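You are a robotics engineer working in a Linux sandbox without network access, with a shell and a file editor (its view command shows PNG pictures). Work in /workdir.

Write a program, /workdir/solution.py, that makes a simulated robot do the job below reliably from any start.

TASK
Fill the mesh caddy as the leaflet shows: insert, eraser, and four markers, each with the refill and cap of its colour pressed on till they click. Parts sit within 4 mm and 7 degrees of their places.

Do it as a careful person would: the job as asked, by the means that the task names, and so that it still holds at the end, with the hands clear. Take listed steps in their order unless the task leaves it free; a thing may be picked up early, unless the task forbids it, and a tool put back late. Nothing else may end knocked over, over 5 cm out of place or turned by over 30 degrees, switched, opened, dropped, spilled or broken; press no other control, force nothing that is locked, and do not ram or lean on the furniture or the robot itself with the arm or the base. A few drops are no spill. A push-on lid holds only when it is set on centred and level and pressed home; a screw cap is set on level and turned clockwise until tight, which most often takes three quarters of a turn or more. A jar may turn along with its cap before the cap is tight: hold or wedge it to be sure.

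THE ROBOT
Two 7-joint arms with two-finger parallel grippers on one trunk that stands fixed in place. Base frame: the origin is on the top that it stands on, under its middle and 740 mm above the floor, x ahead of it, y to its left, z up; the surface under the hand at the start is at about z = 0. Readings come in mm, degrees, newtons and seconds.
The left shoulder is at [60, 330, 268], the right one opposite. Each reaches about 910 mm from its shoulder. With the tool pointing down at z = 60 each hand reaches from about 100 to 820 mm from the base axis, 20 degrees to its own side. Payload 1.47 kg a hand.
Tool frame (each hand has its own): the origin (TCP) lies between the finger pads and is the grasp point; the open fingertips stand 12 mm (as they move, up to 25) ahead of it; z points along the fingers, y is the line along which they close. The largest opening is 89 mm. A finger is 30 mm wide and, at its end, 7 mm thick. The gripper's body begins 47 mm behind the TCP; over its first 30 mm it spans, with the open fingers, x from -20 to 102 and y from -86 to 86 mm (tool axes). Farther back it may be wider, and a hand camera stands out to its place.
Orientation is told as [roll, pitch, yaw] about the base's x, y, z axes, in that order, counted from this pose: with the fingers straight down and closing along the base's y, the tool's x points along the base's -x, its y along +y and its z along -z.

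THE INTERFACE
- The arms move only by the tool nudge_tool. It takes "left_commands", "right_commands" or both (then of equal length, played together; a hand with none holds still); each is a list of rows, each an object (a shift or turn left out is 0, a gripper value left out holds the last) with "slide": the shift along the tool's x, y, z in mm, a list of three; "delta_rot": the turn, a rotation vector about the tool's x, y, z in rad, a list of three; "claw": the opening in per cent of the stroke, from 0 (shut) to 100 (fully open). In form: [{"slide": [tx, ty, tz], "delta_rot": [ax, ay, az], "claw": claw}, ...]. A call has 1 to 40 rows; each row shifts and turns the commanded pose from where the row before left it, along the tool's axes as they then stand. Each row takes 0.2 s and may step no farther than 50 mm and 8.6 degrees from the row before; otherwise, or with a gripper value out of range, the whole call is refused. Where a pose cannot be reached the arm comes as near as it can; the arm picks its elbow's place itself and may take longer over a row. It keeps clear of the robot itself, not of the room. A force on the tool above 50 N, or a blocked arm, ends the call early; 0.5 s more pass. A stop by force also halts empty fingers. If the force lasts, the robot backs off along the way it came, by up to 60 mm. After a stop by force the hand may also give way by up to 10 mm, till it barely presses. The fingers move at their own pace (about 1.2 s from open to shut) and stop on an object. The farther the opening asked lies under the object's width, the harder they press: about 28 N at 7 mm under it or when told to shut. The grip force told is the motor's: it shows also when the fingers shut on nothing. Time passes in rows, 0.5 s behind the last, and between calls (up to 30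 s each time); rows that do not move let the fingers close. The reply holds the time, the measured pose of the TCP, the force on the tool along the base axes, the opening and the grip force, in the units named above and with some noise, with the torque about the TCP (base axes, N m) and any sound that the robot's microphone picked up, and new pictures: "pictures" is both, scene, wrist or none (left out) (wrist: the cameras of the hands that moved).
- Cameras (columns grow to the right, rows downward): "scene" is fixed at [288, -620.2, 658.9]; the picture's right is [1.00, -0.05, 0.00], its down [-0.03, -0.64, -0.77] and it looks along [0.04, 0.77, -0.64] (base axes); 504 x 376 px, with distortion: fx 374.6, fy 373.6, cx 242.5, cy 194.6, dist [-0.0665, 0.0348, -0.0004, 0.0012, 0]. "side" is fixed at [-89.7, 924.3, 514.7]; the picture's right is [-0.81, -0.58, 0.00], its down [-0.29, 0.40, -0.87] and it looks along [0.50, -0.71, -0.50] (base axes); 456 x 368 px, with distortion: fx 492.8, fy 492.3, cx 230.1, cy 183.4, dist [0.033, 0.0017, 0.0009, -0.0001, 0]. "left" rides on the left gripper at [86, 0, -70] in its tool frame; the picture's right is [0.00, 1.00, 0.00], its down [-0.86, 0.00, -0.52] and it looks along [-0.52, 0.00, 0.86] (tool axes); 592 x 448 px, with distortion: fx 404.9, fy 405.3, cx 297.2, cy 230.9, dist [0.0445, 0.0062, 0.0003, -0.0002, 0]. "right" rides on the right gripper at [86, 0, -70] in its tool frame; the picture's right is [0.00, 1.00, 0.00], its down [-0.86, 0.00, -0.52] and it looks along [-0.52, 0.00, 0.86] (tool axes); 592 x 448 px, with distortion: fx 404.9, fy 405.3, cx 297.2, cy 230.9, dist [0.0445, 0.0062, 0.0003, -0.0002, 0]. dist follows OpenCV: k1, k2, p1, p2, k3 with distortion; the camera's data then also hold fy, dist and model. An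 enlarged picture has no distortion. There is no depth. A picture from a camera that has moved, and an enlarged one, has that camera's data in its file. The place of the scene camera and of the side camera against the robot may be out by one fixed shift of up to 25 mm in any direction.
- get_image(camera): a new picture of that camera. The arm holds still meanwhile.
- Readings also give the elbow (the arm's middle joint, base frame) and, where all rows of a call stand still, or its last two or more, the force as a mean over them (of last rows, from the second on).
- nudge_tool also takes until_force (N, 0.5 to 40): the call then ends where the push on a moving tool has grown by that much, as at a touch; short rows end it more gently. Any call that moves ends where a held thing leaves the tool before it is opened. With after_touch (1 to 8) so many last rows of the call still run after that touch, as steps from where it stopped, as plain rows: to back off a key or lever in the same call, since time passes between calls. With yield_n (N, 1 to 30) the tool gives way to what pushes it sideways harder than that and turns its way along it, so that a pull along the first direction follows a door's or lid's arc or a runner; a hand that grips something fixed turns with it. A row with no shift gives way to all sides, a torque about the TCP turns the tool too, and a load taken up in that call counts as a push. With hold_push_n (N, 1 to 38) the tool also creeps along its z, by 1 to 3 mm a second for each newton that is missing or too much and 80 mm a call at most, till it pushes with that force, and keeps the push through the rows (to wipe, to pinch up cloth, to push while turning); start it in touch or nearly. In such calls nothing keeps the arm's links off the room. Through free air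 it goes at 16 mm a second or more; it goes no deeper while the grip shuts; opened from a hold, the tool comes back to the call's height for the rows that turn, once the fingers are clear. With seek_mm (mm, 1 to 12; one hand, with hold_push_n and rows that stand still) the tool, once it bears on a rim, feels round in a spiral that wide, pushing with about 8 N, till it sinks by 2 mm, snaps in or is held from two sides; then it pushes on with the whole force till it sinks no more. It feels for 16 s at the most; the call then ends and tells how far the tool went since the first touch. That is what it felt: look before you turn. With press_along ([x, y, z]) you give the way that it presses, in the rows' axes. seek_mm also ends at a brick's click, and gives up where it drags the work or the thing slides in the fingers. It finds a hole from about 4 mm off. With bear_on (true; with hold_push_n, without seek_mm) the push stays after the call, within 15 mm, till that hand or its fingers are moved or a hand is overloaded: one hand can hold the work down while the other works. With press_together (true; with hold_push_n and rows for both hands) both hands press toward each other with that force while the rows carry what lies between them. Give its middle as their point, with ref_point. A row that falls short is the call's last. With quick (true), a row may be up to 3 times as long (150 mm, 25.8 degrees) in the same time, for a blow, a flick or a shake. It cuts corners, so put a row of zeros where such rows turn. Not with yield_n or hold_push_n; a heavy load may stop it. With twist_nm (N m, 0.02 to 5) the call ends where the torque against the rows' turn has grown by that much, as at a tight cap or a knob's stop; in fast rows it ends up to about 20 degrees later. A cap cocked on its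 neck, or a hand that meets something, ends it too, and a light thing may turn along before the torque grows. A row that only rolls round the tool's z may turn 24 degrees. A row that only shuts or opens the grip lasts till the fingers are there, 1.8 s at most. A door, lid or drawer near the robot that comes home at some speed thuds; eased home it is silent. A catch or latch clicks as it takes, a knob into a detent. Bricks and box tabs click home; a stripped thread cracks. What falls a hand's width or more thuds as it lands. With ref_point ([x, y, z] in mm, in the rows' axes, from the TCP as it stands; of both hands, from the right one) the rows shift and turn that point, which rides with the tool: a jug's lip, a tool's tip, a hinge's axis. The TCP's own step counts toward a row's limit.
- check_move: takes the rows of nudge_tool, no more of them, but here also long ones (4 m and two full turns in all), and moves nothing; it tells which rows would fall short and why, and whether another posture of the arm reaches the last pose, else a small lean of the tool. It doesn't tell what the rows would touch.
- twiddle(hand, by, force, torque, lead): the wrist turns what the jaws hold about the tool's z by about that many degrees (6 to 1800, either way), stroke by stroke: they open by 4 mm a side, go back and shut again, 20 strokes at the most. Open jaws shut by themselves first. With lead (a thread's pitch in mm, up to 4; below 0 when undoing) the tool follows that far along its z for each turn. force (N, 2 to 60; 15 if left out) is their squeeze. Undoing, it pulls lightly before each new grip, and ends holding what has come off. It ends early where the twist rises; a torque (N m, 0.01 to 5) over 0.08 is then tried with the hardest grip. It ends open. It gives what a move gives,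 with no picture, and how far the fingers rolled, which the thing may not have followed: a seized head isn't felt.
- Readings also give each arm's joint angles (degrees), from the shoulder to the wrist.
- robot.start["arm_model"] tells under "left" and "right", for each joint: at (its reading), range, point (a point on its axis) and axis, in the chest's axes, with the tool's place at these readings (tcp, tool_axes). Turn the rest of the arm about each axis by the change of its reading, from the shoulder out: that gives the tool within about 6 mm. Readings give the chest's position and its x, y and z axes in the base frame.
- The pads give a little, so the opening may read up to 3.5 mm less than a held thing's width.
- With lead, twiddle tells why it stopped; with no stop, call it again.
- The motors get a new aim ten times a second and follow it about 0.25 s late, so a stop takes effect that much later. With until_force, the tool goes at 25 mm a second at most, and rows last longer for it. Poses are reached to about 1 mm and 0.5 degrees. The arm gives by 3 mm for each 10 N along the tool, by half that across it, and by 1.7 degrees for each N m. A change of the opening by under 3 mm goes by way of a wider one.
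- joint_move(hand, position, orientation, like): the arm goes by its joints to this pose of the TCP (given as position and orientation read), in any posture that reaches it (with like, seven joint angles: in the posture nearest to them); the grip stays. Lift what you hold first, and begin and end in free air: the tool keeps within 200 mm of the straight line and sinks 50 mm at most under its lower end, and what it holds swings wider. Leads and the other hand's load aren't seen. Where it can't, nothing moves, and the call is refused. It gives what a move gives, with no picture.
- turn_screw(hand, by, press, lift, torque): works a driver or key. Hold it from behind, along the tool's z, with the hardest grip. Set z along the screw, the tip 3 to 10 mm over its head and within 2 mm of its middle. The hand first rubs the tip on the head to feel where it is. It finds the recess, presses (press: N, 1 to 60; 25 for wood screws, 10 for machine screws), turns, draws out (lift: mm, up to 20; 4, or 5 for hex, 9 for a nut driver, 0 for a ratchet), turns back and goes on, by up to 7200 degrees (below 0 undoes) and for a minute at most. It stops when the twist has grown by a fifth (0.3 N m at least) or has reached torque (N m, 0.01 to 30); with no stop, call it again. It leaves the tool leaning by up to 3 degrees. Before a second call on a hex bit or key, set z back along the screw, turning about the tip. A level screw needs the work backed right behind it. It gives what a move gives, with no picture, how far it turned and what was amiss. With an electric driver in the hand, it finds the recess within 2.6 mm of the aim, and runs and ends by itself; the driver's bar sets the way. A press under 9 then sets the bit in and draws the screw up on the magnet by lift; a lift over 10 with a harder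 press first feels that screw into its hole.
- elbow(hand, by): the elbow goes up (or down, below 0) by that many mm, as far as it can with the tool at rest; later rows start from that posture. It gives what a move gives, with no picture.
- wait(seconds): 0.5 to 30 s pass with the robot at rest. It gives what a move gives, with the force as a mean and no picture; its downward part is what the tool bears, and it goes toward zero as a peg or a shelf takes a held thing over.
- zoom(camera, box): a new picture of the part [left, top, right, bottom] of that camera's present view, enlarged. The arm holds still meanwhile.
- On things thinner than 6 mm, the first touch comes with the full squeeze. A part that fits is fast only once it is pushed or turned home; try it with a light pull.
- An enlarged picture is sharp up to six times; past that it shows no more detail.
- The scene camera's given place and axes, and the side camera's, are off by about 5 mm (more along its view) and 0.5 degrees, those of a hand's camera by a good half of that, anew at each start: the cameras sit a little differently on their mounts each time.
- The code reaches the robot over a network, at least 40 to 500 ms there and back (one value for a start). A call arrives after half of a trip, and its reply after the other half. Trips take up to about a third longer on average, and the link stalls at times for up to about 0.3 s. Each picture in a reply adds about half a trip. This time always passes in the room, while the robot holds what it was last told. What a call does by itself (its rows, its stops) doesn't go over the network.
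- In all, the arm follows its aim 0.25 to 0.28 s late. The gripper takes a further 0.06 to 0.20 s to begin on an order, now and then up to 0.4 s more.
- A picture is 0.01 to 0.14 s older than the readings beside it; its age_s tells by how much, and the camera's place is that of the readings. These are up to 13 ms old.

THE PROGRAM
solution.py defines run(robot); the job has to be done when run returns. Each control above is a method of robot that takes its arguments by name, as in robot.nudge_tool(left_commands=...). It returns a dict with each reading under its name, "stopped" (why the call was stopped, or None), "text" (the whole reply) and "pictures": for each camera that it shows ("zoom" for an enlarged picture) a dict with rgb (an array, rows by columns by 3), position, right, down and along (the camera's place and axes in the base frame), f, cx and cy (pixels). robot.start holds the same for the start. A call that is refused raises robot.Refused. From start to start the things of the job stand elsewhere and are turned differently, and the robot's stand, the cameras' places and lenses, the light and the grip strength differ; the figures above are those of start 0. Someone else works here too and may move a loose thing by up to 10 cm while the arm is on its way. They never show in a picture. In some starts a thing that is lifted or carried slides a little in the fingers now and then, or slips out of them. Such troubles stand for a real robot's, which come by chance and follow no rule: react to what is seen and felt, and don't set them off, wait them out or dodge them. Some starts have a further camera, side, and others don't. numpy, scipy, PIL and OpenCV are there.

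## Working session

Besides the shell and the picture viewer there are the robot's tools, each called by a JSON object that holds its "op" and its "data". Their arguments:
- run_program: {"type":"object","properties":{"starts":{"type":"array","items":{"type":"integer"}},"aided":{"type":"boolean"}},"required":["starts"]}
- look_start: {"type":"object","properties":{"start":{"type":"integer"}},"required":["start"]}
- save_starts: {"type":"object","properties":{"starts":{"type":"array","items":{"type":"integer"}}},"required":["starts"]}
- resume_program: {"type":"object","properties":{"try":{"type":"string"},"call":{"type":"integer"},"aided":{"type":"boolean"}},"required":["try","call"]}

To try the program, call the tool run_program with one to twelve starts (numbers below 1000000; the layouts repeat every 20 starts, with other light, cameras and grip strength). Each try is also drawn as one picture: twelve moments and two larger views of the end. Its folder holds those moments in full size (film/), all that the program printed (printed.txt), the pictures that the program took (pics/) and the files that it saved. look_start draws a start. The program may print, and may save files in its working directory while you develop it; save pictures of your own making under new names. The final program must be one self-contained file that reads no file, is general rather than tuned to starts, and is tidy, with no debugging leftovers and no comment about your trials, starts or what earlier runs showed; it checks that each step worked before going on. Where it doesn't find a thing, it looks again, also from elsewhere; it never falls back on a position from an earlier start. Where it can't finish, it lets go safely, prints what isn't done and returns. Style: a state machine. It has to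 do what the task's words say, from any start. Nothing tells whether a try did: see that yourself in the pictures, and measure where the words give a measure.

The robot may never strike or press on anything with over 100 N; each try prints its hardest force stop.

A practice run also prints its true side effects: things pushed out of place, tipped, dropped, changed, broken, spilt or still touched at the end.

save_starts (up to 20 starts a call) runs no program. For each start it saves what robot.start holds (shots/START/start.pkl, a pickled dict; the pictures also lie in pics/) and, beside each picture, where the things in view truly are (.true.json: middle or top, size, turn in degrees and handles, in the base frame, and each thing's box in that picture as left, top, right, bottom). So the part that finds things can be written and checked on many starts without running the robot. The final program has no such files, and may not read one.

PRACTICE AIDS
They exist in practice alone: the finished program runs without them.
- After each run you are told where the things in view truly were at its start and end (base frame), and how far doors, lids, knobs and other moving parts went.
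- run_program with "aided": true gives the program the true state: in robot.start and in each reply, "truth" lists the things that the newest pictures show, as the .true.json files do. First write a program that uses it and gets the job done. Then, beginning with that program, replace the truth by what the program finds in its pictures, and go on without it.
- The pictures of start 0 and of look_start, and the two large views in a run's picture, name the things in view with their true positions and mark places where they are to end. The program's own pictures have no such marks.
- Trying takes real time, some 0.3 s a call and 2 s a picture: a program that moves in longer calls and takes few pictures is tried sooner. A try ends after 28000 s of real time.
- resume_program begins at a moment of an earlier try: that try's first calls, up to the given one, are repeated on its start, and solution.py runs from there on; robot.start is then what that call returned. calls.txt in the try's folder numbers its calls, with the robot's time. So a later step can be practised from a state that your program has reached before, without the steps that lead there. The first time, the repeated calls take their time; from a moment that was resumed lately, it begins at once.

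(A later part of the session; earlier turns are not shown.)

```bash
cd /workdir && ls && wc -l src/* && cat build.sh
```

```text
__pycache__
build.sh
cal1.py
cal_right0.npy
data.py
dev.py
explore_base.py
kin0.py
lib0.py
m1.py
m2.py
mont.py
mounts.pkl
pics
probe_base.py
rect.py
runs
shots
solution.py
src
start0
summ.py
v
  243 src/p1_geometry.py
  348 src/p2_vision.py
  319 src/p3_motion.py
   26 src/x_collect.py
  936 total
#!/bin/sh
cd /workdir; cat src/p1_geometry.py src/p2_vision.py src/p3_motion.py ${1:-src/p4_job.py} > solution.py; python3 -m py_compile solution.py
```

```bash
cd /workdir && cat src/p1_geometry.py
```

```text
"""Fill the mesh caddy as its leaflet shows: insert, barrels, refills, caps, eraser.

The parts are found with the hand cameras by fitting their known shapes to the
pictures. Every grasp and placing is picked from many candidates with a
collision model of the desk. A state machine works through the leaflet's steps
and checks each of them. Lengths are in mm, angles in degrees, and a pose is a
4 x 4 matrix in the base frame.
"""
from collections import Counter, namedtuple

import cv2
import numpy as np
from scipy import ndimage
from scipy.spatial.transform import Rotation

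# ------------------------------------------------------------------ geometry

X, Y, Z = np.eye(3)
inverse = np.linalg.inv


def unit(vectors):
    return vectors / np.maximum(np.linalg.norm(vectors, axis=-1, keepdims=True), 1e-9)


def frame(position=(0, 0, 0), rotation=np.eye(3)):
    pose = np.eye(4)
    pose[:3, :3], pose[:3, 3] = rotation, position
    return pose


def turn(axis, degrees):
    return frame(rotation=cv2.Rodrigues(np.radians(degrees) * np.asarray(axis, float))[0])


def twist(step):
    """The pose made of a shift (first three) and a rotation vector (last three)."""
    return frame(step[:3]) @ turn(step[3:], 1)


def untwist(pose):
    return np.r_[pose[:3, 3], Rotation.from_matrix(pose[:3, :3]).as_rotvec(degrees=True)]


def from_axes(position, *axes):
    return frame(position, Rotation.from_matrix(np.transpose(axes)).as_matrix())


def along(position, axis, side):
    """A pose with its z on `axis` and its x as near to `side` as can be."""
    y = unit(np.cross(axis, side))
    return from_axes(position, np.cross(y, axis), y, axis)


def apply(pose, points):
    """Carry points (n, 3) by a pose, or by each of a stack of poses."""
    return points @ np.swapaxes(pose[..., :3, :3], -1, -2) + pose[..., None, :3, 3]


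def heading(degrees):
    return np.array([np.cos(np.radians(degrees)), np.sin(np.radians(degrees)), 0])


def angle_between(a, b):
    return np.degrees(np.arccos(np.clip(unit(a) @ unit(b), -1, 1)))


# -------------------------------------------------------------------- shapes

class Piece:
    """A convex prism with rounded corners; `profile` lists (height, inset) from below."""

    def __init__(self, length, width, radius, profile, tinted=True, at=(0, 0)):
        self.tinted, self.radius = tinted, radius
        self.low, self.high = profile[0][0], profile[-1][0]
        self.centre = np.array([*at, (self.low + self.high) / 2])
        self.core = np.array([length / 2 - radius, width / 2 - radius])
        angles = np.radians(np.arange(3.75, 360, 7.5))
        rim = np.c_[np.cos(angles), np.sin(angles)]
        self.vertices = np.vstack([
            np.c_[at + np.sign(rim) * self.core + rim * (radius - inset), np.full(len(rim), z)]
            for z, inset in profile])

    def distance(self, points):
        offset = np.abs(points - self.centre)
        x, y = offset[..., 0] - self.core[0], offset[..., 1] - self.core[1]
        flat = (np.hypot(np.maximum(x, 0), np.maximum(y, 0))
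                + np.minimum(np.maximum(x, y), 0) - self.radius)
        z = offset[..., 2] - (self.high - self.low) / 2
        return (np.hypot(np.maximum(flat, 0), np.maximum(z, 0))
                + np.minimum(np.maximum(flat, z), 0))

    def entry(self, origin, rays):
        """How far each ray runs before it meets the piece; infinite where it misses."""
        origin, rays = origin - self.centre, rays + 1e-9
        half = np.r_[self.core + self.radius, (self.high - self.low) / 2]
        near = ((-np.sign(rays) * half - origin) / rays).max(-1)
        far = ((np.sign(rays) * half - origin) / rays).min(-1)
        if not self.core.any():
            pace = np.sum(rays[:, :2] ** 2, -1)
            middle = -rays[:, :2] @ origin[:2] / pace
            square = middle ** 2 - (origin[:2] @ origin[:2] - self.radius ** 2) / pace
            chord = np.sign(square) * np.sqrt(np.abs(square))
            near, far = np.maximum(near, middle - chord), np.minimum(far, middle + chord)
        return np.where((near <= far) & (far > 0), near, np.inf)


def drum(radius, profile, tinted=True, at=(0, 0)):
    return Piece(2 * radius, 2 * radius, radius, profile, tinted, at)


def block(length, width, low, high, radius=0.1, tinted=True, at=(0, 0)):
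    return Piece(length, width, radius, [(low, 0), (high, 0)], tinted, at)


# The leaflet's colours from left to right, seen from the tray, and the holes for them.
COLOURS = ('black', 'red', 'blue', 'green')
HOLES = (-54, -18, 18, 54)
CADDY_FLOOR, CADDY_RIM, TRAY_RIM = 4, 44, 14
COMPARTMENT_Y, TRAY_Y = 33.3, -29.5
INSERT_HEIGHT, ERASER_HEIGHT, CAP_HEIGHT = 52, 32, 45
BARREL_SHOULDER, BARREL_LENGTH, REFILL_COLLAR = 85, 95, 66
RACK_FLOOR, RACK_HEIGHT, RACK_PITCH = 4, 36, 42

# Each shape stands on z = 0. Its tinted pieces have the colour by which it is seen.
SHAPES = {
    'caddy': [block(160, 122.5, 0, CADDY_FLOOR),
              block(158, 54.5, CADDY_FLOOR, CADDY_RIM, 7, at=(0, COMPARTMENT_Y)),
              block(122, 62, CADDY_FLOOR, TRAY_RIM, 6, at=(0, TRAY_Y))],
    'insert': [block(150, 46, 0, INSERT_HEIGHT - 0.01, tinted=False)]
    + [drum(11.6, [(INSERT_HEIGHT, 0)], at=(x, 0)) for x in HOLES],
    'eraser': [block(108, 48, 0, 8, 2, tinted=False),
               Piece(110, 50, 3, [(8, 0), (30, 0), (ERASER_HEIGHT, 2)])],
    'barrel': [drum(10.5, [(0, 2), (2, 0), (13, 0)]),
               drum(10.5, [(13, 0), (73, 0)], tinted=False),
               drum(10.5, [(73, 0), (BARREL_SHOULDER, 0)]),
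               drum(8.6, [(BARREL_SHOULDER, 0), (94, 0), (BARREL_LENGTH, 0.8)])],
    'refill': [drum(6.1, [(0, 1), (1, 0), (REFILL_COLLAR, 0)]),
               drum(8.1, [(REFILL_COLLAR, 0), (76, 0), (86, 4.3)], tinted=False),
               drum(2.5, [(86, 0), (91, 0), (94, 1.2)])],
    'cap': [drum(11.25, [(0, 0), (43, 0), (CAP_HEIGHT, 2)])],
    'rack': [block(170, 44, 0, RACK_HEIGHT - 0.01, tinted=False),
             block(170, 44, RACK_HEIGHT, RACK_HEIGHT)],
    'leaflet': [block(420, 300, -100, -0.01, tinted=False, at=(0, 150)),
                block(420, 300, 0, 0, at=(0, 150))],
}
ROUND = ('barrel', 'refill', 'cap')


class Thing:
    """A shape with a colour and, once it has been seen, a pose."""

    def __init__(self, kind, colour=None, pose=None, pieces=None):
        self.kind, self.colour, self.pose = kind, colour, pose
        self.pieces = pieces or SHAPES[kind]
        self.name = f'{colour} {kind}' if kind in ROUND else kind
        self.vertices = np.vstack([piece.vertices for piece in self.pieces])
        low, high = self.vertices.min(0), self.vertices.max(0)
        self.middle, self.size = (low + high) / 2, high - low

    def at(self, pose):
        return Thing(self.kind, self.colour, pose, self.pieces)

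    def point(self, *local):
        return apply(self.pose, np.array([local], float))[0]

    @property
    def centre(self):
        return self.point(*self.middle)

    @property
    def axis(self):
        return self.pose[:3, 2]

    @property
    def upright(self):
        return self.axis[2] > 0.9

    def distance(self, points):
        local = (points - self.pose[:3, 3]) @ self.pose[:3, :3]
        return np.min([piece.distance(local) for piece in self.pieces], axis=0)

    def spheres(self):
        """Rows of (x, y, z, radius) that fill the shape, in its own frame."""
        radius = self.size.min() / 2 if self.kind in ROUND else 10
        reach = np.maximum(self.size / 2 - radius, 0)
        ticks = [np.linspace(-r, r, int(np.ceil(r / radius)) + 1) for r in reach]
        grid = np.stack(np.meshgrid(*ticks), -1).reshape(-1, 3) + self.middle
        return np.c_[grid, np.full(len(grid), radius)]


def clearance(things, centres, radii, far=60):
    """The least gap between spheres (..., n, 3) and the things, up to `far`."""
    gaps = np.full(centres.shape[:-1], float(far))
    radii = np.broadcast_to(radii, gaps.shape)
    for thing in things:
        reach = np.linalg.norm(thing.size) / 2 + far + radii
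        near = np.sum((centres - thing.centre) ** 2, -1) < reach ** 2
        if near.any():
            gaps[near] = np.minimum(gaps[near], thing.distance(centres[near]) - radii[near])
    return gaps.min(-1)


# ------------------------------------------------------------------- gripper

FULL_OPENING, PAD_HALF_WIDTH = 88.8, 15
TOOL_DOWN = np.diag([-1., 1, -1, 1])
CAMERA_ON_TOOL = from_axes([86.3, 0, -70], Y, [-0.856, 0, -0.517], [-0.517, 0, 0.856])


def fingertip(opening):
    """How far the fingertips stand ahead of the TCP: they swing on a linkage."""
    return np.sqrt(55 ** 2 - (opening / 2 - 8.5) ** 2) - 29.7


def gripper_spheres(opening):
    """Rows of (x, y, z, radius) in the tool frame: both fingers, then body and camera."""
    tip, inner = fingertip(opening), opening / 2
    pivot = np.array([0, inner + 11.5, tip - 46, 8])
    knuckle = np.array([0, np.interp(opening, [21, 50, 89], [53, 64, 78]),
                        np.interp(opening, [21, 50, 89], [-45, -51, -65]), 9])
    finger = [(x, inner + 3.75, tip - 3.75 - back, 3.75)
              for x in np.linspace(-11.5, 11.5, 5) for back in (0, 7, 14, 22, 31)]
    finger += [(x, inner + 8, tip - back, 5.5) for x in (-3, 3) for back in (13.5, 22, 30, 38)]
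    finger += [pivot + [x, 0, 0, 0] for x in (-7, 7)]
    finger += list(np.linspace(pivot, knuckle, 5)[1:]) + [(knuckle + [0, 50, -80, 9]) / 2]
    finger = np.array(finger)
    body = [(0, y, z, 30) for y in (-25, 0, 25) for z in (-73, -100, -128)]
    body += [(-35, 0, -110, 26), (62, 0, -120, 16), (96, 0, -86, 29)]
    return np.vstack([finger, finger * [1, -1, 1, 1], body])


def fingers(tool, opening):
    """The two fingers with a rim around them, as they hide things from a camera."""
    tip, inner = fingertip(opening), opening / 2
    pieces = [piece for side in (-1, 1) for piece in (
        block(35, 11, tip - 60, tip + 2.5, at=(0, side * (inner + 4.5))),
        block(22, 12, tip - 60, tip - 6, at=(0, side * (inner + 12))))]
    return Thing('fingers', 'black', tool, pieces)


class Trouble(Exception):
    """A step did not go as planned."""
```

```bash
cd /workdir && cat src/p2_vision.py
```

```text
# -------------------------------------------------------------------- vision

TINTED, FOUND = 0.35, 0.6
# How far a fit may move a thing along and about the axes: on the desk, and not at all.
ON_DESK = np.array([30, 30, 0.01, 0.01, 0.01, 30])
FIXED = np.full(6, 0.01)
MOUNT_SPREAD = np.array([3, 3, 6, 0.35, 0.35, 0.35])

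Outline = namedtuple('Outline', 'points normals signs share')
Match = namedtuple('Match', 'support share')


def tint(rgb, colour):
    """How strongly pixels show a colour: about 0 for the desk, over TINTED for a part."""
    red, green, blue = np.moveaxis(rgb, -1, 0)
    high, low = np.maximum(np.maximum(red, green), blue), np.minimum(np.minimum(red, green), blue)
    if colour == 'black':
        return -0.8 * np.log(high + 0.03) - 1.5 * np.maximum((high - low) / (high + 0.2) - 0.1, 0)
    if colour == 'white':
        return 1.6 * np.log(low + 0.03)
    lead = {'red': 1.4 * (red - np.maximum(green, blue)),
            'green': 2 * np.minimum(green - red, 2 * (green - blue)),
            'blue': 1.4 * (blue - np.maximum(red, green)),
            'yellow': np.minimum(red, green) - blue}
    return np.maximum(lead[colour], 0) / (high + 0.1)


def sample(image, pixels):
    pixels = pixels.astype(np.float32)
    return cv2.remap(image, pixels[..., 0], pixels[..., 1], cv2.INTER_LINEAR,
                     borderMode=cv2.BORDER_REPLICATE)


class View:
    """A picture of a hand's camera, without distortion and with the desk's grey as 1."""

    def __init__(self, picture, hand):
        self.hand = hand
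        self.reported = from_axes(*(picture[key] for key in ('position', 'right', 'down', 'along')))
        self.tool = self.reported @ inverse(CAMERA_ON_TOOL)
        self.fingers = fingers(self.tool, hand.opening)
        self.focal, self.centre = picture['f'], np.array([picture['cx'], picture['cy']])
        rgb = picture['rgb'].astype(np.float32)
        self.size = np.array(rgb.shape[1::-1])
        some = rgb[::4, ::4].reshape(-1, 3)
        greys = some[(np.ptp(some, axis=1) < 0.3 * some.max(1)) & (some.max(1) > 70)]
        grey = np.median(greys, 0) if len(greys) else np.full(3, 130, np.float32)
        self.rgb = cv2.GaussianBlur(rgb / grey, (0, 0), 0.7)
        self.tints = {}

    @property
    def pose(self):
        return self.reported @ self.hand.mount

    def project(self, points):
        pose = self.pose
        local = (points - pose[:3, 3]) @ pose[:3, :3]
        return self.centre + self.focal * local[..., :2] / np.maximum(local[..., 2:], 1)

    def rays(self, pixels):
        local = np.c_[(pixels - self.centre) / self.focal, np.ones(len(pixels))]
        return unit(local) @ self.pose[:3, :3].T

    def contains(self, pixels, border=0):
        return np.all((pixels >= border) & (pixels <= self.size - 1 - border), -1)

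    def tint(self, colour):
        if colour not in self.tints:
            self.tints[colour] = tint(self.rgb, colour)
        return self.tints[colour]

    def cast(self, pixels, things):
        """The things' pieces, and how far the ray of each pixel runs to each of them."""
        origin, rays = self.pose[:3, 3], self.rays(pixels)
        pieces, depths = [], []
        for thing in things:
            offset = thing.centre - origin
            if offset @ offset - np.max(rays @ offset, initial=0) ** 2 < thing.size @ thing.size / 4:
                turned = thing.pose[:3, :3]
                for piece in thing.pieces:
                    pieces.append((thing, piece))
                    depths.append(piece.entry((origin - thing.pose[:3, 3]) @ turned, rays @ turned))
        return pieces, np.reshape(depths, (len(pieces), len(pixels)))

    def rim(self, thing, piece):
        """Points on the contour of a piece, in its own frame, and its normals in the picture."""
        pixels = self.project(apply(thing.pose, piece.vertices))
        hull = cv2.convexHull(pixels.astype(np.float32), returnPoints=False)[:, 0]
        hull = np.r_[hull, hull[0]]
        sides = np.diff(pixels[hull], axis=0)
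        arc = np.r_[0, np.cumsum(np.linalg.norm(sides, axis=1))]
        marks = np.linspace(0, arc[-1], int(np.clip(arc[-1] / 3, 16, 200)), endpoint=False)
        points = np.transpose([np.interp(marks, arc, column) for column in piece.vertices[hull].T])
        tangents = unit(sides[np.minimum(np.searchsorted(arc, marks, 'right'), len(sides)) - 1])
        return points, tangents[:, ::-1] * [1, -1]

    def outline(self, thing, others):
        """Where the thing's colour ends in this view, as far as that can be seen."""
        rims = [self.rim(thing, piece) for piece in thing.pieces]
        points, normals = (np.vstack(part) for part in zip(*rims))
        owners = np.repeat(np.arange(len(rims)), [len(rim[0]) for rim in rims])
        tinted = np.array([piece.tinted for piece in thing.pieces])[owners]
        world = apply(thing.pose, points)
        pixels, ranges = self.project(world), np.linalg.norm(world - self.pose[:3, 3], axis=1)
        pieces, depths = self.cast(np.vstack([pixels - 1.5 * normals, pixels + 3 * normals]),
                                   [thing, self.fingers, *others])
        own = np.array([owner is thing for owner, _ in pieces] + [False])
        alike = np.array([piece.tinted and owner.colour == thing.colour
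                          for owner, piece in pieces] + [False])
        inside, outside = np.split(np.vstack([depths, np.full(2 * len(points), 1e6)]), 2, axis=1)
        if not own.any():
            return Outline(points[:0], normals[:0], owners[:0], 0)
        each = np.arange(len(points))
        surface = np.minimum(inside[owners, each], ranges + 3)
        inside[owners, each] = outside[owners, each] = np.inf
        beside = np.where(own[:, None], outside, np.inf).argmin(0)
        beside_alike = alike[beside] & np.isfinite(outside[beside, each])
        edge = (inside[own].min(0) >= surface - 0.001) & (tinted != beside_alike)
        seen = (edge & self.contains(pixels, 4) & (inside[~own].min(0) >= surface - 1)
                & (outside[~own].min(0) >= ranges - 3) & (tinted != alike[outside.argmin(0)]))
        return Outline(points[seen], normals[seen], np.where(tinted, 1, -1)[seen],
                       seen.sum() / max(edge.sum(), 1))

    def edges(self, thing, outline, reach):
        """Look along the outline's normals for the edge: its pixels, and where there is one."""
        steps = np.arange(-reach - 3, reach + 4)
        pixels = self.project(apply(thing.pose, outline.points))
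        outward = outline.normals * outline.signs[:, None]
        profiles = sample(self.rgb, pixels[:, None] + steps[:, None] * outward[:, None])
        tints = tint(profiles, thing.colour)
        slopes = np.linalg.norm(profiles[:, 2:] - profiles[:, :-2], axis=-1)[:, 1:-1]
        falls = (tints[:, :-6] - tints[:, 6:] > 0.15) | (tints[:, 1:-5] - tints[:, 5:-1] > 0.15)
        before, here, after = slopes[:, :-2], slopes[:, 1:-1], slopes[:, 2:]
        peaks = falls & (tints[:, 1:-5] > 0.15) & (here >= before) & (here > after)
        strength = peaks * np.sqrt(here) / (1 + (steps[3:-3] / reach) ** 2)
        best = np.arange(len(pixels)), strength.argmax(1)
        bend = np.minimum(before[best] - 2 * here[best] + after[best], -1e-6)
        offsets = steps[3:-3][best[1]] + np.clip((before - after)[best] / (2 * bend), -1, 1)
        return pixels + offsets[:, None] * outward, peaks[best]

    def match(self, thing, others, allowed=1.8):
        """The part of the visible outline that lies on edges, and the part that is visible."""
        outline = self.outline(thing, others)
        if len(outline.points) < 10:
            return Match(0, 0)
        pixels, found = self.edges(thing, outline, int(allowed) + 1)
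        misses = np.linalg.norm(pixels - self.project(apply(thing.pose, outline.points)), axis=1)
        return Match(np.mean(found * np.exp(-(misses / allowed) ** 4)), outline.share)

    def reaches(self, thing, doubt):
        """How many pixels to search in each round of a fit that starts `doubt` mm off."""
        scale = self.focal / np.linalg.norm(thing.centre - self.pose[:3, 3])
        return np.geomspace(max(doubt * scale, 4), 3, 4).round().astype(int).tolist() + [3]


def levers(points, pulls, pose):
    """How shifts along and turns about the axes of a pose move points along `pulls`."""
    return np.c_[pulls @ pose[:3, :3], np.radians(np.cross(points - pose[:3, 3], pulls)) @ pose[:3, :3]]


def fit(things, views, others, reaches, spread=ON_DESK, pivot=None, hand=None):
    """Move the things until their outlines lie on the edges that the views show.

    `spread` tells how far they may move along and about the axes of the base,
    or those of `pivot`. With `hand`, the mount of its camera is fitted too.
    """
    spreads = np.r_[np.tile(spread, len(things)), MOUNT_SPREAD if hand else FIXED]
    moved = np.r_[np.zeros(6 * len(things)), untwist(hand.mount) if hand else np.zeros(6)]
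    for reach in reaches:
        pivots = [frame(thing.centre) if pivot is None else pivot for thing in things]
        rows, misses, weights = [np.zeros((0, len(spreads)))], [[]], [[]]
        for view in views:
            for number, thing in enumerate(things):
                outline = view.outline(thing, [t for t in (*things, *others) if t is not thing])
                if len(outline.points) < 10:
                    continue
                pixels, found = view.edges(thing, outline, reach)
                world, normals = apply(thing.pose, outline.points[found]), outline.normals[found]
                here = view.project(world)
                pulls = np.transpose([np.sum((view.project(world + 0.01 * axis) - here) * normals, 1)
                                      for axis in np.eye(3)]) / 0.01
                row = np.zeros((len(world), len(spreads)))
                row[:, 6 * number:6 * number + 6] = levers(world, pulls, pivots[number])
                if view.hand is hand:
                    row[:, -6:] = -levers(world, pulls, view.pose)
                rows.append(row)
                misses.append(np.sum((pixels[found] - here) * normals, 1))
                weights.append(np.full(len(world), min(60 / len(found), 2)))
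        rows, misses, weights = np.vstack(rows), np.concatenate(misses), np.concatenate(weights)
        step = np.zeros(len(spreads))
        for scale in np.geomspace(reach, max(0.15 * reach, 0.6), 5):
            weighted = rows.T * weights / (1 + ((misses - rows @ step) / scale) ** 2) ** 2
            step = np.linalg.solve(weighted @ rows + np.diag(spreads ** -2.),
                                   weighted @ misses - moved / spreads ** 2)
        moved += step
        for thing, about, part in zip(things, pivots, step.reshape(-1, 6)):
            thing.pose = about @ twist(part) @ inverse(about) @ thing.pose
        if hand:
            hand.mount = hand.mount @ twist(step[-6:])


def resting_poses(thing):
    """The ways in which a loose thing can rest on the desk, all over the origin."""
    if thing.kind not in ROUND:
        return np.array([turn(Z, yaw) for yaw in range(0, 360 if thing.kind == 'caddy' else 180, 6)])
    slope = 1.7 if thing.kind == 'refill' else 0
    lying = frame([0, 0, thing.pieces[0].radius]) @ turn(Y, 90 - slope)
    upright = frame([0, 0, RACK_FLOOR if thing.kind == 'refill' else 0])
    return np.array([upright] + [turn(Z, yaw) @ lying for yaw in range(0, 360, 8)])


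def likeness(view, thing, poses):
    """A quick score for many poses: the colour within the tinted pieces, less that around them."""
    inner, outer = [], []
    for piece in thing.pieces:
        if piece.tinted:
            probes = piece.vertices[::6]
            if piece.core.any():
                corners = piece.vertices[6::12].reshape(-1, 4, 3)[[0, -1]]
                probes = np.linspace(corners, np.roll(corners, 1, 1), 8)[:-1].reshape(-1, 3)
                probes = np.unique(probes, axis=0)
            spokes = probes - piece.centre
            inner.append(probes - 0.3 * np.clip(spokes, -14, 14) - 0.03 * spokes)
            outer.append(probes + 5 * unit(spokes * [1, 1, 0.5]) + 0.05 * spokes)
    colour = np.clip(view.tint(thing.colour), -TINTED, 1.5 * TINTED)
    pixels = [view.project(apply(poses, np.vstack(points))) for points in (inner, outer)]
    contrast = sample(colour, pixels[0]) - 0.7 * sample(colour, pixels[1])
    return np.mean(contrast * view.contains(pixels[1]), 1)


def patch_poses(view, thing, others):
    """For each patch of the thing's colour, the poses that put a tinted piece on it."""
    mask = (view.tint(thing.colour) > TINTED).astype(np.uint8)
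    hiding = [view.fingers] + [other for other in others if other.kind != 'rack']
    depths = view.cast(np.c_[columns, rows], hiding)[1]
    mask[rows, columns] = np.isinf(depths).all(0)
    _, _, boxes, middles = cv2.connectedComponentsWithStats(mask)
    rests, origin = resting_poses(thing), view.pose[:3, 3]
    tinted = [piece for piece in thing.pieces if piece.tinted]
    anchors = np.array([piece.centre for piece in tinted])
    if thing.kind == 'caddy':
        anchors = np.mgrid[-20:21:10, -20:21:10, 12:13].reshape(3, -1).T
    anchors = apply(rests, anchors)
    sizes = np.sort([np.ptp(piece.vertices, axis=0) for piece in tinted])
    for area, ray in zip(boxes[1:, cv2.CC_STAT_AREA], view.rays(middles[1:])):
        extent = np.sqrt(area) * origin[2] / max(-ray[2], 0.01) / view.focal
        if 0.4 * sizes[:, 1].min() < extent < 1.8 * sizes.max() and ray[2] < -0.25:
            spots = origin + ray * (anchors[..., 2:] - origin[2]) / ray[2]
            poses = np.repeat(rests, anchors.shape[1], 0)
            poses[:, :3, 3] += (spots - anchors).reshape(-1, 3)
            yield poses


def distinct(thing, poses, scores, count):
    """The numbers of the best poses that differ from each other."""
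    corners = np.array([[0, 0, 0], thing.size / 2 * (Z if thing.kind in ROUND else X)])
    marks = apply(poses, corners + thing.middle)
    left, chosen = np.argsort(-scores), []
    while len(left) and len(chosen) < count:
        chosen.append(left[0])
        left = left[np.linalg.norm(marks[left] - marks[left[0]], axis=-1).max(1) > 0.2 * thing.size.max()]
    return chosen


def confirm(thing, view, others, doubt):
    """Fit a copy of the thing to one view, allowing for the camera's error; return it and its match."""
    trial = thing.at(thing.pose)
    if len(view.outline(trial, others).points) < 10:
        return trial, Match(0, 0)
    depth = 0.3 if view.hand.calibrated else 4
    spread = np.array([doubt, doubt, depth, 0.01, 0.01, doubt])
    fit([trial], [view], others, view.reaches(trial, doubt), spread)
    match = view.match(trial, others)
    ray = trial.centre - view.pose[:3, 3]
    trial.pose = frame(ray * (thing.centre - trial.centre)[2] / ray[2]) @ trial.pose
    return trial, match


def find(thing, views, others, hints=(), company=()):
    """The thing's pose and how well the views bear it out, from 0 to 1.

    `hints` are poses to try first; `company` are things, posed in the thing's
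    frame, that go with it.
    """
    def around(pose):
        rack = [Thing('rack', pose=pose @ frame(-RACK_FLOOR * Z))]
        return [*others, *(other.at(pose @ other.pose) for other in company),
                *(rack if thing.kind == 'refill' and pose[2, 2] > 0.9 else [])]

    def weigh(leads):
        best, doubt = (None, 0), min(6 + 0.04 * thing.size.max(), 14)
        for _, view, pose in sorted(leads, key=lambda lead: -lead[0])[:20]:
            trial, match = confirm(thing.at(pose), view, around(pose), doubt)
            if match.support > max(best[1] - 0.1, 0.4) and not overlaps(trial, others):
                supports, shares = np.transpose([
                    match if other is view else confirm(trial, other, around(trial.pose), doubt)[1]
                    for other in views])
                quality = supports @ shares / max(shares.sum(), 0.5)
                best = (trial.pose, quality) if quality > best[1] else best
        return best

    best = (None, 0)
    if len(hints):
        scores = np.array([likeness(view, thing, hints) for view in views])
        total = scores.sum(0)
        best = weigh([(total[i], views[scores[:, i].argmax()], hints[i])
                      for i in distinct(thing, hints, total, 5)])
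    if best[1] < FOUND and thing.colour != 'white':
        leads = []
        for view in views:
            for poses in patch_poses(view, thing, others):
                scores = likeness(view, thing, poses)
                leads += [(scores[i], view, poses[i]) for i in distinct(thing, poses, scores, 4)]
        best = weigh(leads)
    return best


def overlaps(thing, others):
    return any(other.distance(thing.centre) < 0 for other in others)


def leaflet_poses():
    """Where a leaflet may lean at the back of the desk, facing the robot."""
    return np.array([frame([x, y, 6]) @ turn(Z, yaw) @ turn(X, 60) for x in range(420, 640, 8)
                     for y in range(-320, 321, 16) for yaw in range(-104, -75, 4)])


def rack_poses(refill):
    """Where the rack may be, given one refill that stands in it."""
    return np.array([frame(refill.centre * [1, 1, 0]) @ turn(Z, yaw) @ frame(slot * RACK_PITCH * X)
                     for slot in (0.5, 1.5) for yaw in range(0, 360, 3)])


def slot_poses(rack):
    return np.array([rack.pose @ frame([slot * RACK_PITCH, 0, RACK_FLOOR])
                     for slot in (-1.5, -0.5, 0.5, 1.5)])


def poses_around(pose):
    """The pose, shifted over the desk by up to a hand's width and turned a little."""
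    shifts = np.mgrid[-112:113:7, -112:113:7, :1].reshape(3, -1).T
    poses = np.repeat([turn(Z, yaw) @ frame(rotation=pose[:3, :3]) for yaw in range(-42, 43, 6)],
                      len(shifts), 0)
    poses[:, :3, 3] = pose[:3, 3] + np.tile(shifts, (len(poses) // len(shifts), 1))
    return poses
```

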